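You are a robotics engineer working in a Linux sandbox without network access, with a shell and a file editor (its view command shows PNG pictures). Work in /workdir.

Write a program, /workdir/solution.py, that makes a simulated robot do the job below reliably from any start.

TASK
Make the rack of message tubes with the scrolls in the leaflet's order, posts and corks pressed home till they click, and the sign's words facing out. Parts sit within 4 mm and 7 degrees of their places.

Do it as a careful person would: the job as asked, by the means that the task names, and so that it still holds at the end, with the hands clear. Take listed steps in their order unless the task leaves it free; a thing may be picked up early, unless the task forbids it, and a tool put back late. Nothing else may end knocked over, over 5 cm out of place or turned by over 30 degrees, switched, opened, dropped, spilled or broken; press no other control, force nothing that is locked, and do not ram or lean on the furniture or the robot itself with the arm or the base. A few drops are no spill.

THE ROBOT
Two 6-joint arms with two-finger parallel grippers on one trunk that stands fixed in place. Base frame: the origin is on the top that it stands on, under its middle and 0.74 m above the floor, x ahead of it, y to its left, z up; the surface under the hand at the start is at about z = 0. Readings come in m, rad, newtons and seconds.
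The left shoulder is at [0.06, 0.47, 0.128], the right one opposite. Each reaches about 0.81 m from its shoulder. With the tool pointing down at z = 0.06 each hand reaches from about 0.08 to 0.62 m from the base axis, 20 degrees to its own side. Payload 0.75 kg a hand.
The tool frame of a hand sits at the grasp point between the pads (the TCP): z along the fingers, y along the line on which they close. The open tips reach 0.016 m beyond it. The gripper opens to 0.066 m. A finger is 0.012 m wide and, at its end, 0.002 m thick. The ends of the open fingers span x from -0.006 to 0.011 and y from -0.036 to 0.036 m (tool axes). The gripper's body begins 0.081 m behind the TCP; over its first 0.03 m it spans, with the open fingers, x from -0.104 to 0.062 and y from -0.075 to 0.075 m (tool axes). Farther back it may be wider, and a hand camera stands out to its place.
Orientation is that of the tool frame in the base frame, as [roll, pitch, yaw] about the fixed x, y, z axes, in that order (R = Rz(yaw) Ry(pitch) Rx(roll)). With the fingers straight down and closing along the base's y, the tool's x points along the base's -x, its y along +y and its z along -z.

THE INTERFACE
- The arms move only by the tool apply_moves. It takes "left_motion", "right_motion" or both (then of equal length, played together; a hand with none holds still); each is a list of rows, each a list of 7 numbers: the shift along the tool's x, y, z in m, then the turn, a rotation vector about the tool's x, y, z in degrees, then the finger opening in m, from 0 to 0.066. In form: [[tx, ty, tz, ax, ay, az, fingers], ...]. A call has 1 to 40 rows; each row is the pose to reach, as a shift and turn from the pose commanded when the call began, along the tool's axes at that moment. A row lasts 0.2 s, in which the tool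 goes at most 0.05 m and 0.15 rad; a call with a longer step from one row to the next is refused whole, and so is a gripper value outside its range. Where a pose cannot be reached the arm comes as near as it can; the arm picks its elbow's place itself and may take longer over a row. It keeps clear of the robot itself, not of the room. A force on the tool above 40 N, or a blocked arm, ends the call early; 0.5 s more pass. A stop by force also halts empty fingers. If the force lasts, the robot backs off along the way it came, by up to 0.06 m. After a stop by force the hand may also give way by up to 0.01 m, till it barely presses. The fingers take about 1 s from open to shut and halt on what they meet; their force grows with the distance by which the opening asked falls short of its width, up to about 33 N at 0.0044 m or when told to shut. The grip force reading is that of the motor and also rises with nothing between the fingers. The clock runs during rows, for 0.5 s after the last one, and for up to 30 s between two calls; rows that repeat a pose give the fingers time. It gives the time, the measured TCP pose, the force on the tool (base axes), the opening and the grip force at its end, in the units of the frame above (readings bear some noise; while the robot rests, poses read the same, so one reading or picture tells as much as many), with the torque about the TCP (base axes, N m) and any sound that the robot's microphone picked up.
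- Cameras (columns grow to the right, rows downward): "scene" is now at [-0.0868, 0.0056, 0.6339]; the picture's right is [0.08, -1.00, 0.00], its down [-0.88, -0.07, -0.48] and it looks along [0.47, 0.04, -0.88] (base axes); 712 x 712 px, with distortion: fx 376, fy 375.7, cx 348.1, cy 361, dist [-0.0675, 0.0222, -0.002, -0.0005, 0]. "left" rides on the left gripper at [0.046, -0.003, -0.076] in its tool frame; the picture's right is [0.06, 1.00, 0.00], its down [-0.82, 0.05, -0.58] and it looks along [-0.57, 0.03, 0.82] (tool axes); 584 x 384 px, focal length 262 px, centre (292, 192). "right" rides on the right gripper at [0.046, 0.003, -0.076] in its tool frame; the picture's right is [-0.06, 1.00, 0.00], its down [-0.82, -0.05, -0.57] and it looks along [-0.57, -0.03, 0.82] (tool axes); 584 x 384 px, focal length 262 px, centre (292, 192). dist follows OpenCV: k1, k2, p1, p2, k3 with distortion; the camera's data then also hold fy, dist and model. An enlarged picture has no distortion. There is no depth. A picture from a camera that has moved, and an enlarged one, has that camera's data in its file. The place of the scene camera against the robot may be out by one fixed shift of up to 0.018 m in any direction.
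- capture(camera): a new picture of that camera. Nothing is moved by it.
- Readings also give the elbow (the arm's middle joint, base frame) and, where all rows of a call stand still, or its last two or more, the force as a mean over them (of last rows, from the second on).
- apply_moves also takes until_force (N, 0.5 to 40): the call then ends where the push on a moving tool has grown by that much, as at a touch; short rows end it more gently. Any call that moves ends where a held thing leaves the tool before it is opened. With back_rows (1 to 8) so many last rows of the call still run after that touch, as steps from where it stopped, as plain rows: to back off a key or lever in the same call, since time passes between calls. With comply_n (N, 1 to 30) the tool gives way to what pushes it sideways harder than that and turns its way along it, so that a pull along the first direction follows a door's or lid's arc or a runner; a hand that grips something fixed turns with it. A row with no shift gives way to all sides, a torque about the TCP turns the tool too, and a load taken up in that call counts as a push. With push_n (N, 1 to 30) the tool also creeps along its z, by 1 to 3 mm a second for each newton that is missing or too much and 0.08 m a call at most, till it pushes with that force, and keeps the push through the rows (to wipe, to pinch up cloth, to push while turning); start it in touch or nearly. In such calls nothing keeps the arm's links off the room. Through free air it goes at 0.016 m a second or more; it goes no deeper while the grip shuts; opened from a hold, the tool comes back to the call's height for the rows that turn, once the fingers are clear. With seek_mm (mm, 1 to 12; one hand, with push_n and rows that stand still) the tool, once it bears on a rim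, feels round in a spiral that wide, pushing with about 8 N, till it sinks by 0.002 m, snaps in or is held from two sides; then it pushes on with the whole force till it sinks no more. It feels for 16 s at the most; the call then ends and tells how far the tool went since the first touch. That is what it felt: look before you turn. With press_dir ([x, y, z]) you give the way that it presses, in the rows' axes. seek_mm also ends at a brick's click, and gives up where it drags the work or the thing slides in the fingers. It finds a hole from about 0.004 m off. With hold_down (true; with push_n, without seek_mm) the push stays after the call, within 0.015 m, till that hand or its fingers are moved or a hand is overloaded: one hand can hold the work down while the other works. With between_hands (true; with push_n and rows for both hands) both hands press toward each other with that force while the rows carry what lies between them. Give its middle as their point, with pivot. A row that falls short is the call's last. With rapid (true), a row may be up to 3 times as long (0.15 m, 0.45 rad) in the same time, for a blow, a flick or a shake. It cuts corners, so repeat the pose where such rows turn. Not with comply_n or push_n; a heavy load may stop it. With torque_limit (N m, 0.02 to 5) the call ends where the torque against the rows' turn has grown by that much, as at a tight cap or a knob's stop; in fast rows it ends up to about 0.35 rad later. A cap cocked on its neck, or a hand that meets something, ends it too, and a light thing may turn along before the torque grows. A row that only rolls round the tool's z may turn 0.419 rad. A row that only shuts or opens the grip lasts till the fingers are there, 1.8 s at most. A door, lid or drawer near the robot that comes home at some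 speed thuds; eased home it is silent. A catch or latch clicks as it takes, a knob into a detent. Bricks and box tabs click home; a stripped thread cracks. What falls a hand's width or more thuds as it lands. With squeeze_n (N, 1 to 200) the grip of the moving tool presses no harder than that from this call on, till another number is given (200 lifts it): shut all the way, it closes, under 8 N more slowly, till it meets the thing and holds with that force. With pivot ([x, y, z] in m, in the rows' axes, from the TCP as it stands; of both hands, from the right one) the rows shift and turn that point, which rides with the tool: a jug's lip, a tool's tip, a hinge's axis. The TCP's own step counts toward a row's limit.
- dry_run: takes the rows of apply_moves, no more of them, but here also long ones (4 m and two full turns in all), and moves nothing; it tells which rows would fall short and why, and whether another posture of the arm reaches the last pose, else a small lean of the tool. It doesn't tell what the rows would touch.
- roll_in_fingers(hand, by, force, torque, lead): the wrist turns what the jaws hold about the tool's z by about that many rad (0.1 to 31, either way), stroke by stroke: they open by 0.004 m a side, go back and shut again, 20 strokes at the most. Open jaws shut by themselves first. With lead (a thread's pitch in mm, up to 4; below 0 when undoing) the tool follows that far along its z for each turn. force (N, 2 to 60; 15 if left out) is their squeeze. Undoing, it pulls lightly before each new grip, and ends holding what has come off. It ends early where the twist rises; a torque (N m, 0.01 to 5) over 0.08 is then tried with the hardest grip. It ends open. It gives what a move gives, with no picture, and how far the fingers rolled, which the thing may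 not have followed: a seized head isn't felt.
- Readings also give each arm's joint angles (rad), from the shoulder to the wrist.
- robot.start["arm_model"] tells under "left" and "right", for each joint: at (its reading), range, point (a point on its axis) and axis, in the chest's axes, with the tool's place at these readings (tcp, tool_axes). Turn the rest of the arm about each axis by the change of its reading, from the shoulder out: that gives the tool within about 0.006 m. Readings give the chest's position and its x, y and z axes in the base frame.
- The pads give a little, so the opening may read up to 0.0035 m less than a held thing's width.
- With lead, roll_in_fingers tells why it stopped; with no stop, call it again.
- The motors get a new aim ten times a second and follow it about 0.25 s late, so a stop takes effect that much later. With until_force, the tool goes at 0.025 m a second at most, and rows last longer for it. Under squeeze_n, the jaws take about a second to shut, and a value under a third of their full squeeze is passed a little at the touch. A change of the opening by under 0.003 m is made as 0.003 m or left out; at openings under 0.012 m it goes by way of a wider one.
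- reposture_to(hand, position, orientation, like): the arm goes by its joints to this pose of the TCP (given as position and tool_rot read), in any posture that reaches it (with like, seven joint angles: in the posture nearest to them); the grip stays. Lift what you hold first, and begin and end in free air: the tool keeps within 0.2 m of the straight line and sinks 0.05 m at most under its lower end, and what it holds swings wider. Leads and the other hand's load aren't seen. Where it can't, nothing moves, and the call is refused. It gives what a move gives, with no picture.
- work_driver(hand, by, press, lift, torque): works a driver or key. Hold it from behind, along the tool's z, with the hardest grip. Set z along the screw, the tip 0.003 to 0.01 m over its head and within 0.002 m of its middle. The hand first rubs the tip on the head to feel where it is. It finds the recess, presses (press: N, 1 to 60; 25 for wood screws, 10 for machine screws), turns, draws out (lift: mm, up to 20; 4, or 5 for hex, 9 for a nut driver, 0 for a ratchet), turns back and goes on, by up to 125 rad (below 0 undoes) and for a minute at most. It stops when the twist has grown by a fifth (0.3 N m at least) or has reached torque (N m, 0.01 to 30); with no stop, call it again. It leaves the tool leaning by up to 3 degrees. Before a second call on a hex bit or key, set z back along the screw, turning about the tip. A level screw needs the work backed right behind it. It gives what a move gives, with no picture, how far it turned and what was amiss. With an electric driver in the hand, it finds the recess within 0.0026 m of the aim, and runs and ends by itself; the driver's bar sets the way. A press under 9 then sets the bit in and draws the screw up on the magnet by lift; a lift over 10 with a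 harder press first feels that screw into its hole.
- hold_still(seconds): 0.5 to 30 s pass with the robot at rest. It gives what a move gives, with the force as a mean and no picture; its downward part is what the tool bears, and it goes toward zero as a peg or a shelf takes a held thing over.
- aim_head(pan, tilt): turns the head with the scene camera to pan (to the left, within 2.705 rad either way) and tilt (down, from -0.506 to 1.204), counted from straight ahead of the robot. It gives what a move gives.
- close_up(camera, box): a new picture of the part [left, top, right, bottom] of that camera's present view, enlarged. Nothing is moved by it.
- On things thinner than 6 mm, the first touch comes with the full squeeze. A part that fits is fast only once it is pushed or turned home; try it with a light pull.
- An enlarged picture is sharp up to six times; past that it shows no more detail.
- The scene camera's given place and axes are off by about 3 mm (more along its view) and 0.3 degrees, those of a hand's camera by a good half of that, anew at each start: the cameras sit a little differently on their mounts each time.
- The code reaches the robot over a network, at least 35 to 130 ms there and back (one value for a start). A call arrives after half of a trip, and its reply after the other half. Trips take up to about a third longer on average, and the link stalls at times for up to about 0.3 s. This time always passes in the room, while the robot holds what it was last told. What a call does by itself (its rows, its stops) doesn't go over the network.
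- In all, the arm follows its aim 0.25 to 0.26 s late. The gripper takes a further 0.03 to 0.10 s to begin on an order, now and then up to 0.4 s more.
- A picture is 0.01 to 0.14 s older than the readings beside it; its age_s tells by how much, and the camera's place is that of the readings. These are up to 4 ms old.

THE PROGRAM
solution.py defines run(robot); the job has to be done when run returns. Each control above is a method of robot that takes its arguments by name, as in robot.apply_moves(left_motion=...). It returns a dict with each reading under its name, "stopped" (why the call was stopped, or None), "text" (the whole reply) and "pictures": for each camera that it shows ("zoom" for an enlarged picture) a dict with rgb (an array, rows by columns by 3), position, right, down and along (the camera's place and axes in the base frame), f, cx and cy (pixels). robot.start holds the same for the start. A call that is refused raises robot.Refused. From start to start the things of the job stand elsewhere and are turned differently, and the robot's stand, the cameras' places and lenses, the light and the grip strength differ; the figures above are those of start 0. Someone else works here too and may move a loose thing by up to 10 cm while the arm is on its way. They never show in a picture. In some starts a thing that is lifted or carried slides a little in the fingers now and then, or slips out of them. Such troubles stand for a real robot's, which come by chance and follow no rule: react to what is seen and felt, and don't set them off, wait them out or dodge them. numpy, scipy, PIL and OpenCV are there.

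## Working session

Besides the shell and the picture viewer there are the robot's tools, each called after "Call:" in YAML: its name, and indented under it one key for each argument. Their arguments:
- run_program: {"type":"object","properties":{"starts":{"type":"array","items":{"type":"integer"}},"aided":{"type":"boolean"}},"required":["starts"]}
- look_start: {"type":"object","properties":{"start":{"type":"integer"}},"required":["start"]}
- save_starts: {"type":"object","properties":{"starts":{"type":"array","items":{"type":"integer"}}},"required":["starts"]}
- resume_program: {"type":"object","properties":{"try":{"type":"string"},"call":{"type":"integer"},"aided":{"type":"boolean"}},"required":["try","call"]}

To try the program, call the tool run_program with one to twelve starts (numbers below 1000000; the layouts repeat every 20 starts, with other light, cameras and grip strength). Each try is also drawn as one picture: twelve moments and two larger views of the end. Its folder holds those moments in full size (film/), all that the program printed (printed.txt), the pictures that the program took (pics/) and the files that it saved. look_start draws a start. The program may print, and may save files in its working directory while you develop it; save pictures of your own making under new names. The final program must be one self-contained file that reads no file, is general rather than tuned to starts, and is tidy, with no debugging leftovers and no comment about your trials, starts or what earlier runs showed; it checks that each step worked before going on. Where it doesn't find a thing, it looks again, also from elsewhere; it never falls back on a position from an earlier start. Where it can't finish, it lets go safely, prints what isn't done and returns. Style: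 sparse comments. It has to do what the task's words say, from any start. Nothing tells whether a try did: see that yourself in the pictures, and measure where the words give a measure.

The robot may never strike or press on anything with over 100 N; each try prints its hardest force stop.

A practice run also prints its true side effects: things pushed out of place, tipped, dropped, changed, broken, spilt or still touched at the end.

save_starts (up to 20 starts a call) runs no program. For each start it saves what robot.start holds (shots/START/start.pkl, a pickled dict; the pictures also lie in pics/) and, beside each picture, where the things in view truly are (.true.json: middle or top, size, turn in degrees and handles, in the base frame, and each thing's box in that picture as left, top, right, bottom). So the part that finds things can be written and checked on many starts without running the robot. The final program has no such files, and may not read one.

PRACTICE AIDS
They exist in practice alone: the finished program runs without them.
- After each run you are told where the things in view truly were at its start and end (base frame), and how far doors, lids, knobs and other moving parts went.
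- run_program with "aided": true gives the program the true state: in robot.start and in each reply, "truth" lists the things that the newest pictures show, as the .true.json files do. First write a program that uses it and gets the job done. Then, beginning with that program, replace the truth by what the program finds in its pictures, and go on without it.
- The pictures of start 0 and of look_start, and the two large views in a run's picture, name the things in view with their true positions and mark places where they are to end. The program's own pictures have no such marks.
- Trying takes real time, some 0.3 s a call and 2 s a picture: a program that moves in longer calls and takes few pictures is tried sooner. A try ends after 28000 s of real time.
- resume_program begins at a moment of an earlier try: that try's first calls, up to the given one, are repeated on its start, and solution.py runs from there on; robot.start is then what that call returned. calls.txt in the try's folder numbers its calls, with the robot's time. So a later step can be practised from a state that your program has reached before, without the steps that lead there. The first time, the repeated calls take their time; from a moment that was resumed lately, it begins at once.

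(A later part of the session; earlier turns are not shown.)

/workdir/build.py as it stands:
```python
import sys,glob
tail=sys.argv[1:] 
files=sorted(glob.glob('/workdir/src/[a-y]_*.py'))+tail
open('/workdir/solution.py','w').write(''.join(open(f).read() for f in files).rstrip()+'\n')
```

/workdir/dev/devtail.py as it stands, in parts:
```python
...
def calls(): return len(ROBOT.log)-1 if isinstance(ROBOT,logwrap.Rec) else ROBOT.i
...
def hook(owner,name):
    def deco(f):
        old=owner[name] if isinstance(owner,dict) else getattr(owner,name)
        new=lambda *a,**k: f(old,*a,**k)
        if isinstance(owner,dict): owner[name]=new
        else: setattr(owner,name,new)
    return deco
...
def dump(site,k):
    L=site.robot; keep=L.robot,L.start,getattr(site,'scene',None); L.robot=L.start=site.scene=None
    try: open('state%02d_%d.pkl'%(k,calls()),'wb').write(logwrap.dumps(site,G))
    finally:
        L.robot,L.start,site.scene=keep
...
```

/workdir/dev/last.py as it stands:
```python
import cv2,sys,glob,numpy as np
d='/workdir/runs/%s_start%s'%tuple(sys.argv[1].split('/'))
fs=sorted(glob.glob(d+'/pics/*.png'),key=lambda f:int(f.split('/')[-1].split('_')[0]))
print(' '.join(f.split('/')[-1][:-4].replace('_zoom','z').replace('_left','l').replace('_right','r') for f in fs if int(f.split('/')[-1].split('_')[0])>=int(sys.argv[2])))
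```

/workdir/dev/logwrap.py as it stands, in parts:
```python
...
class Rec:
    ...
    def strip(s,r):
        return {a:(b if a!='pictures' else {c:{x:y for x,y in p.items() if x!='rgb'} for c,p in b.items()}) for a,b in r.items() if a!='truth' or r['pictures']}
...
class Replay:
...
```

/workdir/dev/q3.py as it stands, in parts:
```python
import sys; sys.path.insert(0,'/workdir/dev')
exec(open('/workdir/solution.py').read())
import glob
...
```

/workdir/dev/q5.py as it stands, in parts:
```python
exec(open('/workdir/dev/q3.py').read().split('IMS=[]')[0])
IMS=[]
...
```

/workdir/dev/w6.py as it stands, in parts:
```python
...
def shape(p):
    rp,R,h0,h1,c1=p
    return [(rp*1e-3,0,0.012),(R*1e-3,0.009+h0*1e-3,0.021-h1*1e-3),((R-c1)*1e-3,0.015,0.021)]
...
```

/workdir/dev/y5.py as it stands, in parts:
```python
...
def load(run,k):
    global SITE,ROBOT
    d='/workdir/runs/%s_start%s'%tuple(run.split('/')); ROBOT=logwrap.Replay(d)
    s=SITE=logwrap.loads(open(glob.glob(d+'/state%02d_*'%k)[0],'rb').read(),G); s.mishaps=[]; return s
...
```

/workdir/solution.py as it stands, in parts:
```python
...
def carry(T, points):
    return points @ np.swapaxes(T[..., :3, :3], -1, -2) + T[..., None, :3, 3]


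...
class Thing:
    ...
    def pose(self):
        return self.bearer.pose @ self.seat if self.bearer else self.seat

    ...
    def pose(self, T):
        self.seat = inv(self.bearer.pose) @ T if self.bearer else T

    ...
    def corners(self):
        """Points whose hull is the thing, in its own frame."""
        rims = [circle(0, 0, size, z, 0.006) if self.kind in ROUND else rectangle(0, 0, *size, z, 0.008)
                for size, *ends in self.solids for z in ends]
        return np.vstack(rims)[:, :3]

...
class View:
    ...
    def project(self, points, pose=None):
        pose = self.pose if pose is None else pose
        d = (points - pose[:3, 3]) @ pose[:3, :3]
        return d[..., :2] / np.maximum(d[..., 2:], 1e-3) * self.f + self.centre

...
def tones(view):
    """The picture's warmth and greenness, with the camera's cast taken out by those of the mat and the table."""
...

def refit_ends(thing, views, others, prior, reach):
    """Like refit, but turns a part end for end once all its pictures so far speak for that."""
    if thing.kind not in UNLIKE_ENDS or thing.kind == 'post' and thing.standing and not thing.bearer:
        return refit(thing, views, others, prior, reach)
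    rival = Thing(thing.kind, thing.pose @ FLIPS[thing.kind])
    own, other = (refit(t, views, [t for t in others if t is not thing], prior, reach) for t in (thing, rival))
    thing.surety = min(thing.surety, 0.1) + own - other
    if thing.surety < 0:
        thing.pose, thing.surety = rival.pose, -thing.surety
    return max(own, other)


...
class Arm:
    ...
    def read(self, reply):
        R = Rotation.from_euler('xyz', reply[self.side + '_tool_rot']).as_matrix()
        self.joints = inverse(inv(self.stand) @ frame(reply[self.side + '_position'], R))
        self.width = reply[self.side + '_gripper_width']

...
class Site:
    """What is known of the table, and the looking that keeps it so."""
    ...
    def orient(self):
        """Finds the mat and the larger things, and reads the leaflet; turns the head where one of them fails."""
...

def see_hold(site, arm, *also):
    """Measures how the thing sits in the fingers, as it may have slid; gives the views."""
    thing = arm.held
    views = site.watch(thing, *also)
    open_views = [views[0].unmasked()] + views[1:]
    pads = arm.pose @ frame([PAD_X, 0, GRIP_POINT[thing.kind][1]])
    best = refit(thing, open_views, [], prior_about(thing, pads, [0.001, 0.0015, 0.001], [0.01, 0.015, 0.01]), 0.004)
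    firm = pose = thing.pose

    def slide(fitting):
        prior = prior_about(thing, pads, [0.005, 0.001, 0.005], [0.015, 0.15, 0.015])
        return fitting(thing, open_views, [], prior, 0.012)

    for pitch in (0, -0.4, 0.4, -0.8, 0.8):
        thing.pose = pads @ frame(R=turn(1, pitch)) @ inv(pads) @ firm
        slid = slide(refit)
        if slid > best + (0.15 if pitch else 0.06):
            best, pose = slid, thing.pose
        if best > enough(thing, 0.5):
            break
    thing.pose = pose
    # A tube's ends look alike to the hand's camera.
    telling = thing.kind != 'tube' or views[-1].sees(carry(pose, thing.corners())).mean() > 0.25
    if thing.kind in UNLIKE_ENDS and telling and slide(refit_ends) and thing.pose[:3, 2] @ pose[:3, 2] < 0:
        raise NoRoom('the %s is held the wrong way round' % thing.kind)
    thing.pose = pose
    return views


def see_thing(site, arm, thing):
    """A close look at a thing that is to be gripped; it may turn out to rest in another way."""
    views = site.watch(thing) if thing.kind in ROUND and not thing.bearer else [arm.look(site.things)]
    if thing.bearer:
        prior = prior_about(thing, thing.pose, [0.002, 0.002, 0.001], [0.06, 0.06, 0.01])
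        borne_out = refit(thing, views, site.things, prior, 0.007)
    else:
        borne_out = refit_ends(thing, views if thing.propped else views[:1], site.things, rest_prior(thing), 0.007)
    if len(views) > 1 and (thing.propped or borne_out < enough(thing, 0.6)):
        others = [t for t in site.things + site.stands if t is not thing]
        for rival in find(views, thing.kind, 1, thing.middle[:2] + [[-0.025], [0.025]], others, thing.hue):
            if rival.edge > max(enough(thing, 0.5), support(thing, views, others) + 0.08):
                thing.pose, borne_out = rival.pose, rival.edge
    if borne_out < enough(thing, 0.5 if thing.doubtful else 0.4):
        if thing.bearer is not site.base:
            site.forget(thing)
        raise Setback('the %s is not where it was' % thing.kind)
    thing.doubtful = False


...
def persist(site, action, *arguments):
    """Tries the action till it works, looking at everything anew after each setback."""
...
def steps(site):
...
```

View /workdir/v/b.png

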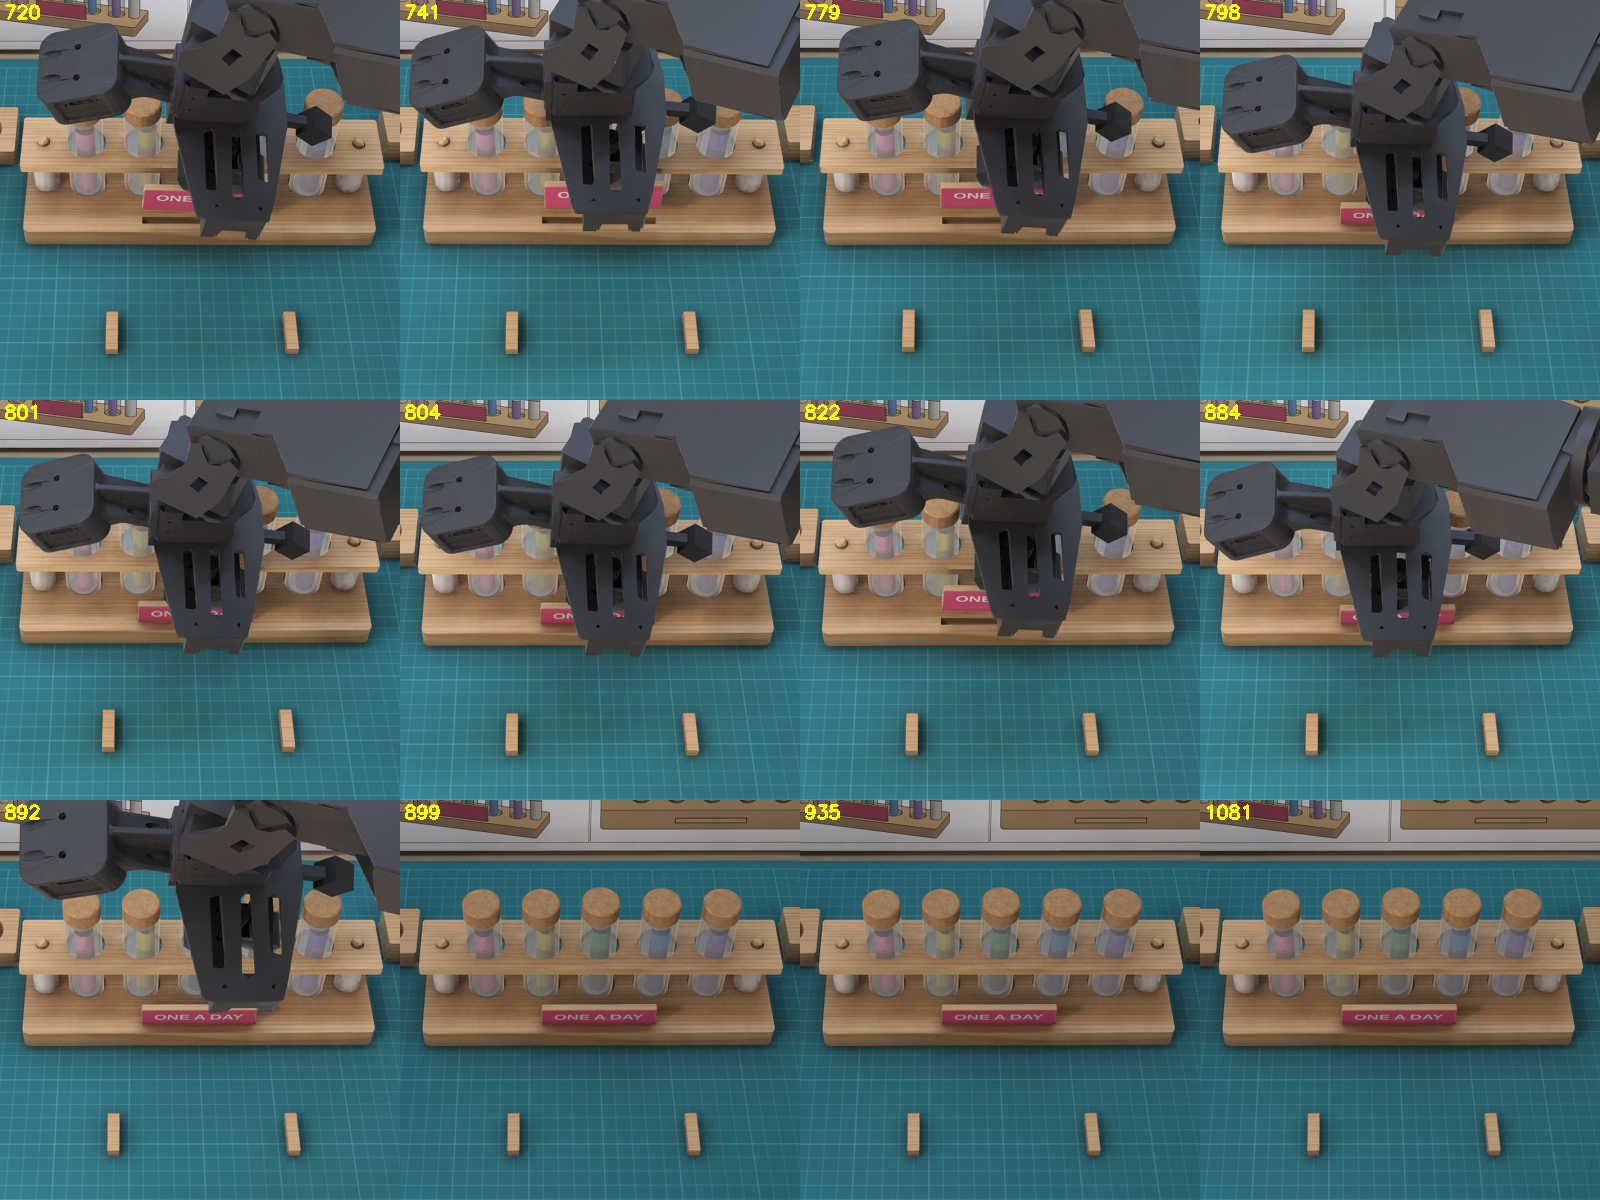

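View /workdir/v/a.png

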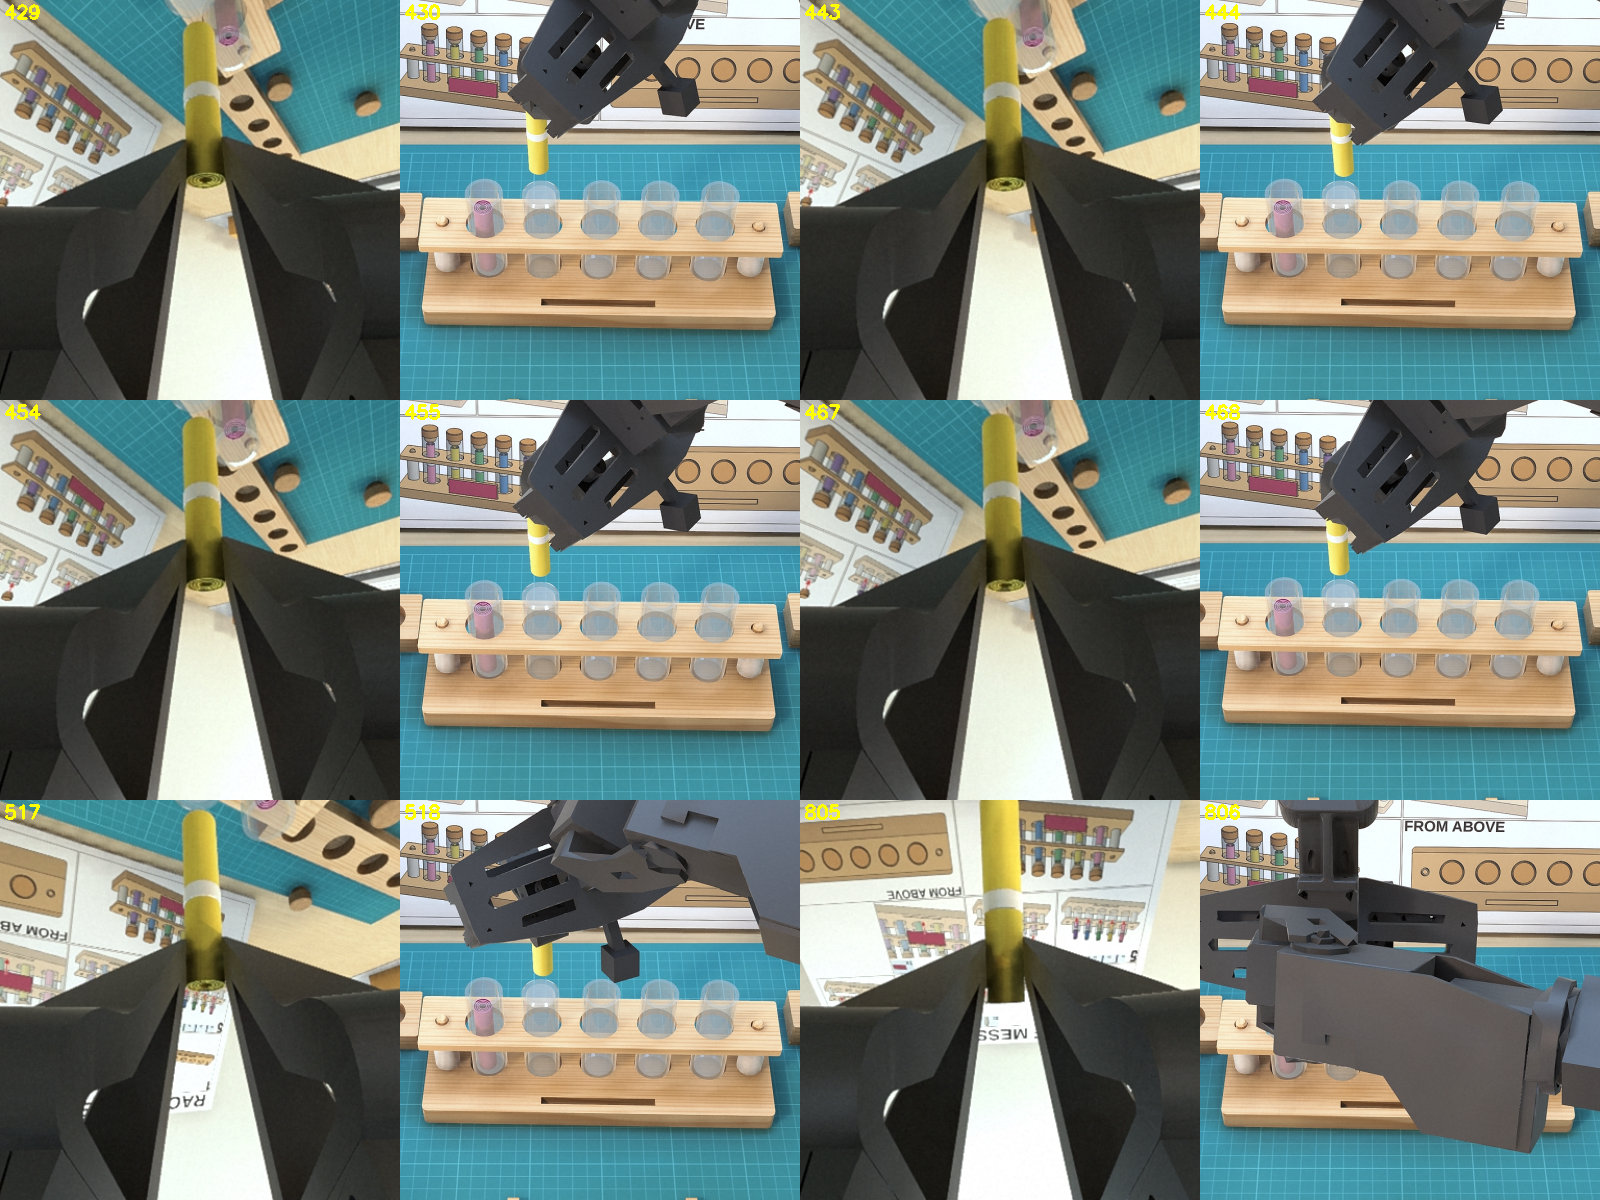

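```bash
cd /workdir; python3 - <<'E'
import cv2,numpy as np
a=cv2.imread('runs/072_start315/pics/430_zoom.png')[290:540,40:690]
b=cv2.imread('runs/072_start311/pics/1081_zoom.png')[250:460,40:690]
cv2.imwrite('v/a.png',cv2.resize(np.vstack([a,b]),None,fx=2.2,fy=2.2,interpolation=cv2.INTER_CUBIC))
E
python3 dev/last.py 072/315 100 | cut -c1-700; python3 build.py dev/devtail.py
```

```text
103l 104z 114l 115z 124l 125z 135l 136z 146r 147z 155r 156z 172r 180r 181z 194r 195z 199l 200z 209l 210z 224l 225z 229l 230z 238l 239z 251l 252z 255l 256z 265l 266z 279l 280z 283l 284z 289l 290z 298l 299z 314l 315z 321l 322z 328l 329z 338l 339z 342l 343z 347l 348z 353l 354z 362l 363z 376l 377z 381r 391r 392z 402r 403z 406r 415r 416z 429r 430z 443r 444z 454r 455z 467r 468z 479z 480z 481z 484l 488l 491l 494l 497l 501r 504r 507r 510r 514r 517r 518z 527r 528z 539r 540z 549r 550z 559r 560z 572z 573z 574z 577l 580l 583l 586l 590r 593r 597r 600r 603r 604z 613r 614z 625r 626z 635r 636z 647r 648z 661z 662z 663z 666l 669l 672l 675l 678l 682r 685r 688r 692r 695r 698r 699z 708r 709z 718r 719z 730r 731z 
```

View /workdir/v/a.png

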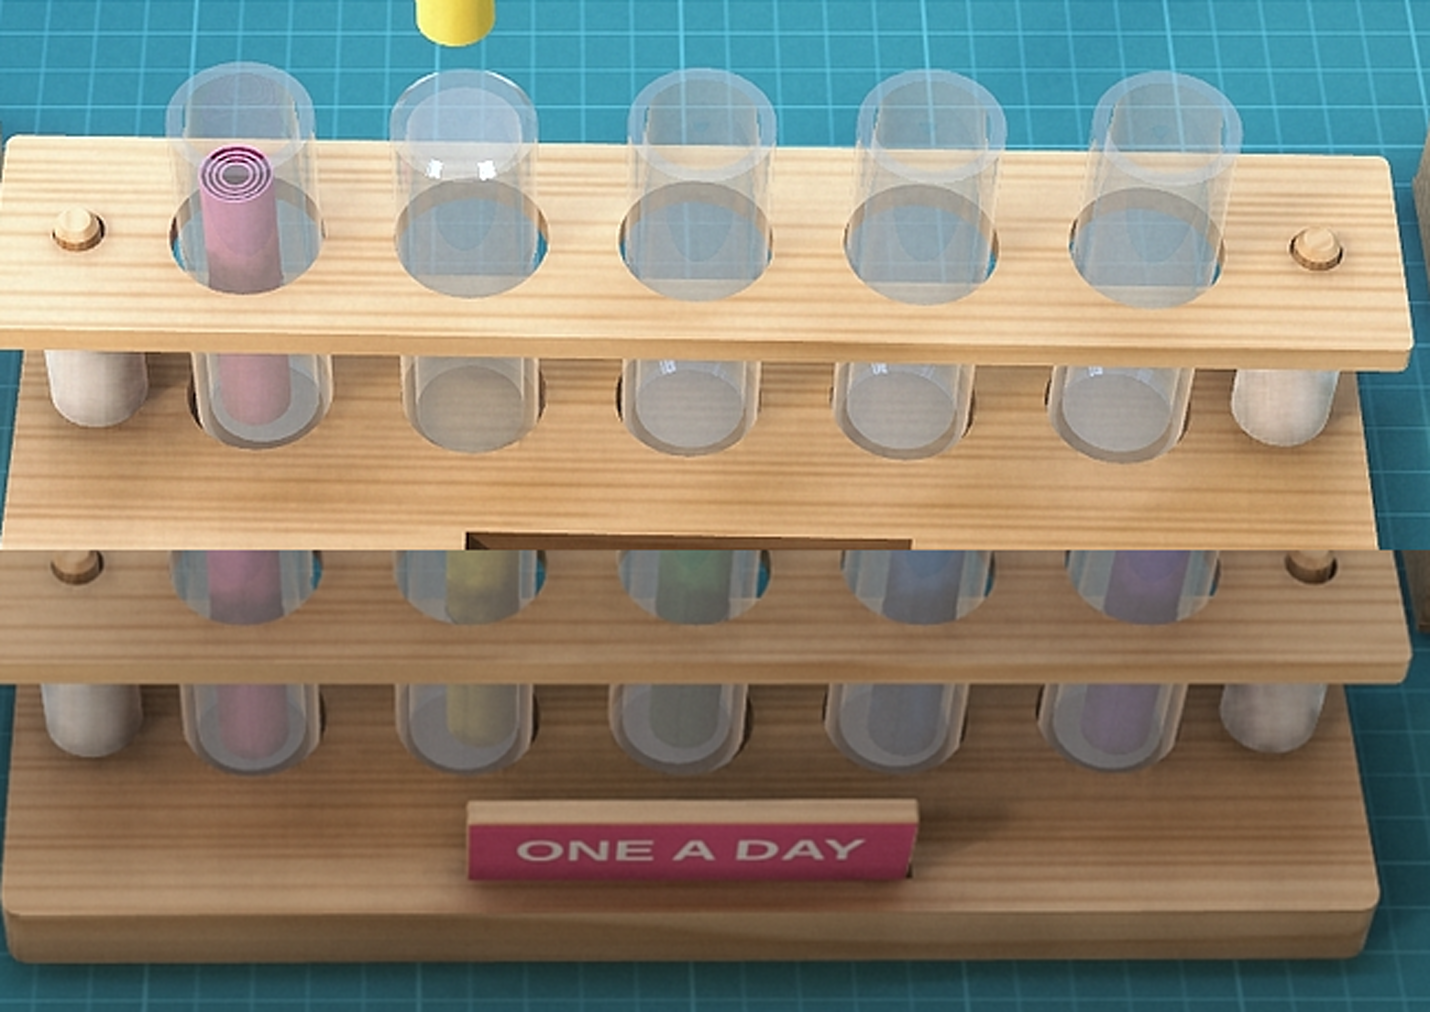

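```bash
cd /workdir; cat dev/fin.py; python3 - <<'E'
import pickle
L=pickle.load(open('runs/070_start260/log.pkl','rb'))
t=L[0][2]['truth']
print(type(t))
for x in (t if isinstance(t,list) else t.values()):
    if 'tube' in str(x)[:60]: print(x)
E
ls -d runs/*/log.pkl | wc -l; du -sh runs; df -h /workdir | tail -1
```

```text
import pickle,glob,sys,re
for d in sorted(glob.glob('/workdir/runs/%s_start*'%sys.argv[1])):
    L=pickle.load(open(d+'/log.pkl','rb'))
    t=[e[2]['truth'] for e in L if e[2].get('truth')]
    if not t: print(d[-11:],'no truth'); continue
    t0,t=t[0],t[-1]
    g=lambda k,f:[f(x) for x in t if k in x['name']]
    p=g('plate',lambda x:x['centre'])
    print(d[-11:],'plate',p,g('plate',lambda x:x['yaw']),'sign',g('sign',lambda x:(x['centre'],x['tilt'])),'tilt',max([0]+[x['tilt'] for x in t if 'sign' not in x['name']]),
      {k:sorted(set(g(k,lambda x:round(x['centre'][2]*1e3)))) for k in('post','tube','scroll','cork')})
<class 'list'>
{'name': 'message tube', 'centre': [0.475, 0.343, 0.053], 'size': [0.026, 0.024, 0.085], 'yaw': 100.0, 'tilt': 0, 'foot_top_z': [0.01, 0.095]}
{'name': 'message tube', 'centre': [0.507, 0.474, 0.012], 'size': [0.026, 0.024, 0.085], 'yaw': -176.0, 'tilt': 90, 'foot_top_z': [-0.005, 0.03]}
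{'name': 'message tube', 'centre': [0.396, 0.298, 0.053], 'size': [0.026, 0.024, 0.085], 'yaw': 178.0, 'tilt': 0, 'foot_top_z': [0.01, 0.095]}
{'name': 'message tube', 'centre': [0.509, 0.118, 0.053], 'size': [0.026, 0.024, 0.085], 'yaw': 161.0, 'tilt': 0, 'foot_top_z': [0.01, 0.095]}
{'name': 'message tube', 'centre': [0.481, 0.172, 0.053], 'size': [0.026, 0.024, 0.085], 'yaw': -111.0, 'tilt': 0, 'foot_top_z': [0.01, 0.095]}
201
20G	runs
/dev/vda        252G   22G   61G  26% /
```

```bash
cd /workdir; mkdir -p dev/tubes; cat > dev/tubeset.py <<'E'
import sys,os,glob; sys.path.insert(0,'/workdir/dev')
D=os.path.abspath(sys.argv[1]); os.chdir(D)
exec(open(D+'/solution.py').read())
picture=lambda *a:0
REC=[]; PAR={}; FINAL={}; KEEP=[]
def grab(ctx,t,views):
    KEEP.append(t)
    for v in views:
        uv=v.project(carry(t.pose,t.corners())); lo=np.maximum(uv.min(0)-25,0).astype(int); hi=np.minimum(uv.max(0)+25,v.size).astype(int)
        if (hi-lo).min()<30 or ((carry(t.pose,t.corners())-v.eye)@v.pose[:3,2]).min()<.01: continue
        sl=np.s_[lo[1]:hi[1],lo[0]:hi[0]]
        REC.append(dict(run=D[-12:],call=calls(),ctx=ctx,id=id(t),par=PAR.get(id(t),0),pose=t.pose.copy(),eye=v.pose.copy(),f=v.f,centre=v.centre-lo,rgb=v.rgb[sl].copy(),free=v.free[sl].astype('u1'),tones=tones(v)[sl].astype('f2'),hand=v.rgb.shape[1]==584))
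LAST=[]
@hook(Site,'watch')
def _(old,s,*a):
    LAST[:]=r=old(s,*a); return r
DEPTH=[0]
@hook(G,'refit_ends')
def _(old,t,views,*a):
    z=t.pose[:3,2].copy(); r=old(t,views,*a)
    if t.kind=='tube' and not DEPTH[0]:
        PAR[id(t)]=PAR.get(id(t),0)^int(z@t.pose[:3,2]<0); grab('survey',t,views)
    return r
def around(ctx,t,f):
    if t.kind!='tube': return f()
    z=t.pose[:3,2].copy(); DEPTH[0]=1; LAST[:]=[]
    try: return f()
    finally:
        DEPTH[0]=0; PAR[id(t)]=PAR.get(id(t),0)^int(z@t.pose[:3,2]<0); grab(ctx,t,LAST)
@hook(G,'see_thing')
def _(old,site,arm,t): return around('see',t,lambda:old(site,arm,t))
@hook(G,'see_hold')
def _(old,site,arm,*a): return around('hold',arm.held,lambda:old(site,arm,*a))
@hook(G,'inspect')
def _(old,site,t,y): return around('inspect',t,lambda:old(site,t,y))
@hook(G,'let_go')
def _(old,site,arm,b,pose):
    if arm.held.kind=='tube' and b is not None: FINAL[id(arm.held)]=PAR.get(id(arm.held),0)
    old(site,arm,b,pose)
try:
    ROBOT=logwrap.Replay(D); s=Site(ROBOT); s.orient()
    for st in list(steps(s))[:10]: persist(s,*st)
except BaseException as e: print(D[-12:],repr(e)[:80])
for r in REC: r['right']=None if r['id'] not in FINAL else r['par']==FINAL[r['id']]
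pickle.dump(REC,open('/workdir/dev/tubes/%s.pkl'%D[-12:].strip('/'),'wb'))
print(D[-12:],len(REC),len(FINAL),sum(r['right'] is False for r in REC),flush=True)
E
ls -d runs/0[4-7]*/log.pkl | cut -d/ -f2 | cut -d_ -f1 | uniq -c | tr '\n' ' '; time python3 dev/tubeset.py runs/070_start262 2>&1 | tail -5
```

```text
      1 040       1 041       1 042       8 043       6 044       1 045       1 046       1 047       1 048       8 049       1 050       1 051       1 052       1 053       8 054       8 055       1 056       8 057       8 058       2 061       1 062       1 063       1 064       1 065       6 066       6 067       1 068       1 069       6 070 setback: DROP plate
setback: DROP tube
setback: DROP tube
070_start262 53 5 0
real	1m5.574s
user	1m19.681s
sys	0m0.531s
```

```bash
cd /workdir && wc -l src/*.py && cat dev/tubeset.py && ls dev/tubes && cat src/b_things.py
```

```text
   124 src/a_geometry.py
   177 src/b_things.py
   217 src/c_view.py
   382 src/d_find.py
   281 src/e_arm.py
   188 src/f_plan.py
   232 src/g_site.py
   217 src/h_hands.py
   402 src/i_job.py
  2220 total
import sys,os,glob; sys.path.insert(0,'/workdir/dev')
D=os.path.abspath(sys.argv[1]); os.chdir(D)
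exec(open(D+'/solution.py').read())
picture=lambda *a:0
REC=[]; PAR={}; FINAL={}; KEEP=[]
def grab(ctx,t,views):
    KEEP.append(t)
    for v in views:
        uv=v.project(carry(t.pose,t.corners())); lo=np.maximum(uv.min(0)-25,0).astype(int); hi=np.minimum(uv.max(0)+25,v.size).astype(int)
        if (hi-lo).min()<30 or ((carry(t.pose,t.corners())-v.eye)@v.pose[:3,2]).min()<.01: continue
        sl=np.s_[lo[1]:hi[1],lo[0]:hi[0]]
        REC.append(dict(run=D[-12:],call=calls(),ctx=ctx,id=id(t),par=PAR.get(id(t),0),pose=t.pose.copy(),eye=v.pose.copy(),f=v.f,centre=v.centre-lo,rgb=v.rgb[sl].copy(),free=v.free[sl].astype('u1'),tones=tones(v)[sl].astype('f2'),hand=v.rgb.shape[1]==584))
LAST=[]
@hook(Site,'watch')
def _(old,s,*a):
    LAST[:]=r=old(s,*a); return r
DEPTH=[0]
@hook(G,'refit_ends')
def _(old,t,views,*a):
    z=t.pose[:3,2].copy(); r=old(t,views,*a)
    if t.kind=='tube' and not DEPTH[0]:
        PAR[id(t)]=PAR.get(id(t),0)^int(z@t.pose[:3,2]<0); grab('survey',t,views)
    return r
def around(ctx,t,f):
    if t.kind!='tube': return f()
    z=t.pose[:3,2].copy(); DEPTH[0]=1; LAST[:]=[]
    try: return f()
    finally:
        DEPTH[0]=0; PAR[id(t)]=PAR.get(id(t),0)^int(z@t.pose[:3,2]<0); grab(ctx,t,LAST)
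@hook(G,'see_thing')
def _(old,site,arm,t): return around('see',t,lambda:old(site,arm,t))
@hook(G,'see_hold')
def _(old,site,arm,*a): return around('hold',arm.held,lambda:old(site,arm,*a))
@hook(G,'inspect')
def _(old,site,t,y): return around('inspect',t,lambda:old(site,t,y))
@hook(G,'let_go')
def _(old,site,arm,b,pose):
    if arm.held.kind=='tube' and b is not None: FINAL[id(arm.held)]=PAR.get(id(arm.held),0)
    old(site,arm,b,pose)
try:
    ROBOT=logwrap.Replay(D); s=Site(ROBOT); s.orient()
    for st in list(steps(s))[:10]: persist(s,*st)
except BaseException as e: print(D[-12:],repr(e)[:80])
for r in REC: r['right']=None if r['id'] not in FINAL else r['par']==FINAL[r['id']]
pickle.dump(REC,open('/workdir/dev/tubes/%s.pkl'%D[-12:].strip('/'),'wb'))
print(D[-12:],len(REC),len(FINAL),sum(r['right'] is False for r in REC),flush=True)
070_start262.pkl
# ---------------------------------------------------------------- the things of the job

MAT_HALF, MAT_TOP = np.array([0.16, 0.40]), 0.010
GRID_PITCH, TABLE_END = 0.010, 0.605
ROW_X, POCKETS, STUDS = 0.008, np.arange(2, -3, -1) * 0.040, (0.110, -0.110)
SLOT_X = -0.026
BASE_HEIGHT, POCKET_DEPTH, SLOT_DEPTH = 0.016, 0.006, 0.006
POST_BODY, SOCKET_RADIUS = 0.040, 0.0042

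# A solid is (radius or box half sizes, bottom, top); a hole is (x, y, radius) in the top face.
SOLIDS = {
    'post': [(0.009, 0, POST_BODY), (0.004, POST_BODY, 0.050)],
    'tube': [(0.01275, 0, 0.085)],
    'cork': [(0.008, 0, 0.009), (0.0125, 0.009, 0.0205)],
    'scroll': [(0.0065, 0, 0.066)],
    'plate': [((0.022, 0.125), 0, 0.006)],
    'sign': [((0.0025, 0.040), 0, 0.030)],
    'base': [((0.036, 0.125), 0, BASE_HEIGHT)],
    'tube block': [((0.022, 0.125), 0, 0.016)],
    'scroll block': [((0.018, 0.115), 0, 0.022)],
    'leaflet': [((0.001, 0.2125), 0, 0.302)],
    'plate stand': [((0.015, 0.004), 0, 0.008)],
    'sign stand': [((0.012, 0.026), 0, 0.010)],
}
HOLES = {
    'plate': [(0, y, 0.0134) for y in POCKETS] + [(0, y, 0.005) for y in STUDS],
    'base': [(ROW_X, y, 0.0134) for y in POCKETS],
    'tube block': [(0, k * 0.050, 0.0135) for k in range(-2, 3)],
    'scroll block': [(0, k * 0.047, 0.0075) for k in range(-2, 3)],
}
TUBE_WALLS = [(0.01275, 0.002, 0.085), (0.010, 0.004, 0.085)]
ROUND = ('post', 'tube', 'cork', 'scroll')
UNLIKE_ENDS, LONG = ('post', 'tube', 'cork'), ('post', 'tube', 'scroll')
# The turns that leave a thing's outline nearly as it was.
FLIPS = {kind: frame([0, 0, z], turn(0, np.pi))
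         for kind, z in (('post', POST_BODY), ('tube', 0.085), ('cork', 0.0205), ('scroll', 0.066))}


class Thing:
    """A thing with its origin at its bottom; it moves along with its bearer, a hand or another thing."""
    surety, doubtful = 0.03, False

    def __init__(self, kind, pose, hue=None):
        self.kind, self.hue = kind, hue
        self.bearer, self.seat, self.riders = None, pose, []
        self.solids = SOLIDS[kind]
        self.length = self.solids[-1][2]
        self.radius = max(np.ravel(s[0])[0] for s in self.solids)

    @property
    def pose(self):
        return self.bearer.pose @ self.seat if self.bearer else self.seat

    @pose.setter
    def pose(self, T):
        self.seat = inv(self.bearer.pose) @ T if self.bearer else T

    def rest_on(self, bearer, pose):
        self.bearer = bearer
        self.pose = pose

    def at(self, x=0.0, y=0.0, z=0.0):
        return self.pose[:3] @ [x, y, z, 1]

    @property
    def middle(self):
        return self.at(z=self.length / 2)

    @property
    def standing(self):
        return self.pose[2, 2] > 0.9

    @property
    def lying(self):
        return not self.bearer and abs(self.pose[2, 2]) < 0.9

    @property
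    def propped(self):
        return self.kind in LONG and self.lying and self.middle[2] > MAT_TOP + self.radius + 0.004

    def hides(self, eye, points, grow=-0.0003):
        """Which of the points the thing hides from the eye."""
        back = inv(self.pose)
        P = carry(back, points)
        d = carry(back, eye[None]) - P
        d = np.where(abs(d) < 1e-9, 1e-9, d)
        hidden = np.zeros(len(P), bool)
        for size, bottom, top in self.solids:
            spans = [((bottom - grow - P[:, 2]) / d[:, 2], (top + grow - P[:, 2]) / d[:, 2])]
            if self.kind in ROUND:
                a = (d[:, :2] ** 2).sum(1)
                b = (d[:, :2] * P[:, :2]).sum(1) / a
                s = np.sqrt(np.maximum(b * b - ((P[:, :2] ** 2).sum(1) - (size + grow) ** 2) / a, 0))
                spans.append((-b - s, -b + s))
            else:
                spans += [((-h - grow - P[:, k]) / d[:, k], (h + grow - P[:, k]) / d[:, k])
                          for k, h in enumerate(size)]
            spans = np.sort(spans, 1)
            hidden |= np.maximum(spans[:, 0].max(0), 0) < np.minimum(spans[:, 1].min(0), 1)
        return hidden

    def contour(self, eye, step=0.002):
        """The edges that show from the eye, in the thing's own frame."""
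        e = carry(inv(self.pose), eye[None])[0]
        edges = [circle(*hole, self.length, step) for hole in HOLES.get(self.kind, [])]
        for size, bottom, top in TUBE_WALLS if self.kind == 'tube' else self.solids:
            if self.kind in ROUND:
                spread = np.arccos(min(1, size / (norm(e[:2]) + 1e-9)))
                sides = [size * np.array([np.cos(a), np.sin(a)])
                         for a in np.arctan2(e[1], e[0]) + np.array([-spread, spread])]
                edges += [circle(0, 0, size, z, step) for z in (bottom, top)]
            else:
                sides = lattice([-1, 1], [-1, 1]) * size
                edges += [rectangle(0, 0, *size, z, 2 * step) for z in (bottom, top)]
            edges += [segment((*p, bottom), (*p, top), step) for p in sides]
        if self.kind == 'post':
            edges.append(circle(0, 0, SOCKET_RADIUS, 0, step / 2))
        if self.kind == 'base':
            edges.append(rectangle(SLOT_X, 0, 0.00275, 0.0405, self.length, 2 * step))
        edges = np.vstack(edges + [placed(t.seat, t.contour(eye, 2 * step)) for t in self.riders])
        if self.kind == 'tube':
            return edges
        return edges[~self.hides(eye, carry(self.pose, edges[:, :3]), -0.0001)]

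    def corners(self):
        """Points whose hull is the thing, in its own frame."""
        rims = [circle(0, 0, size, z, 0.006) if self.kind in ROUND else rectangle(0, 0, *size, z, 0.008)
                for size, *ends in self.solids for z in ends]
        return np.vstack(rims)[:, :3]

    def footprints(self):
        """Rows of x, y, yaw, half length, half width, corner radius, top."""
        if self.kind in ROUND and abs(self.pose[2, 2]) > 0.9:
            return [(*self.at(z=(bottom + top) / 2)[:2], 0, 0, 0, r, max(self.at(z=bottom)[2], self.at(z=top)[2]))
                    for r, bottom, top in self.solids]
        if self.kind == 'leaflet':
            yaw, half = np.arctan2(-self.pose[0, 1], self.pose[1, 1]), self.solids[0][0][1]
            return [(*(self.at(z=z)[:2] + [0.1, 0]), yaw, 0.1, half, 0, self.at(z=z + 0.03)[2])
                    for z in np.arange(0, self.length, 0.03)]
        P = carry(self.pose, self.corners())
        (x, y), (w, h), angle = cv2.minAreaRect(P[:, :2].astype('f4') * 1000)
        return [(x / 1000, y / 1000, angle * DEG, w / 2000, h / 2000, 0, P[:, 2].max())]


def lowest(thing, pose=None):
    return carry(thing.pose if pose is None else pose, thing.corners())[:, 2].min()


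def hidden_by(things, eye, points, grow=-0.0003):
    hidden = np.zeros(len(points), bool)
    for thing in things:
        hidden |= thing.hides(eye, points, grow)
    return hidden


def distances(footprints, points):
    """Distance of each point from the nearest of the upright columns."""
    nearest = np.full(points.shape[:-1], 1.0)
    lo, hi = points.reshape(-1, 3).min(0), points.reshape(-1, 3).max(0)
    for x, y, yaw, half_x, half_y, r, top in footprints:
        reach = np.hypot(half_x, half_y) + r + 0.04
        if top + 0.04 < lo[2] or (lo[:2] - reach > (x, y)).any() or (hi[:2] + reach < (x, y)).any():
            continue
        dx, dy = points[..., 0] - x, points[..., 1] - y
        c, s = np.cos(yaw), np.sin(yaw)
        u, v = abs(c * dx + s * dy) - half_x, abs(c * dy - s * dx) - half_y
        side = np.hypot(np.maximum(u, 0), np.maximum(v, 0)) + np.minimum(np.maximum(u, v), 0) - r
        above = points[..., 2] - top
        d = np.hypot(np.maximum(side, 0), np.maximum(above, 0)) + np.minimum(np.maximum(side, above), 0)
        nearest = np.minimum(nearest, d)
    return nearest


def floor_at(xy):
    return np.where((abs(xy[..., :2]) < MAT_HALF).all(-1), MAT_TOP, 0.0)
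```

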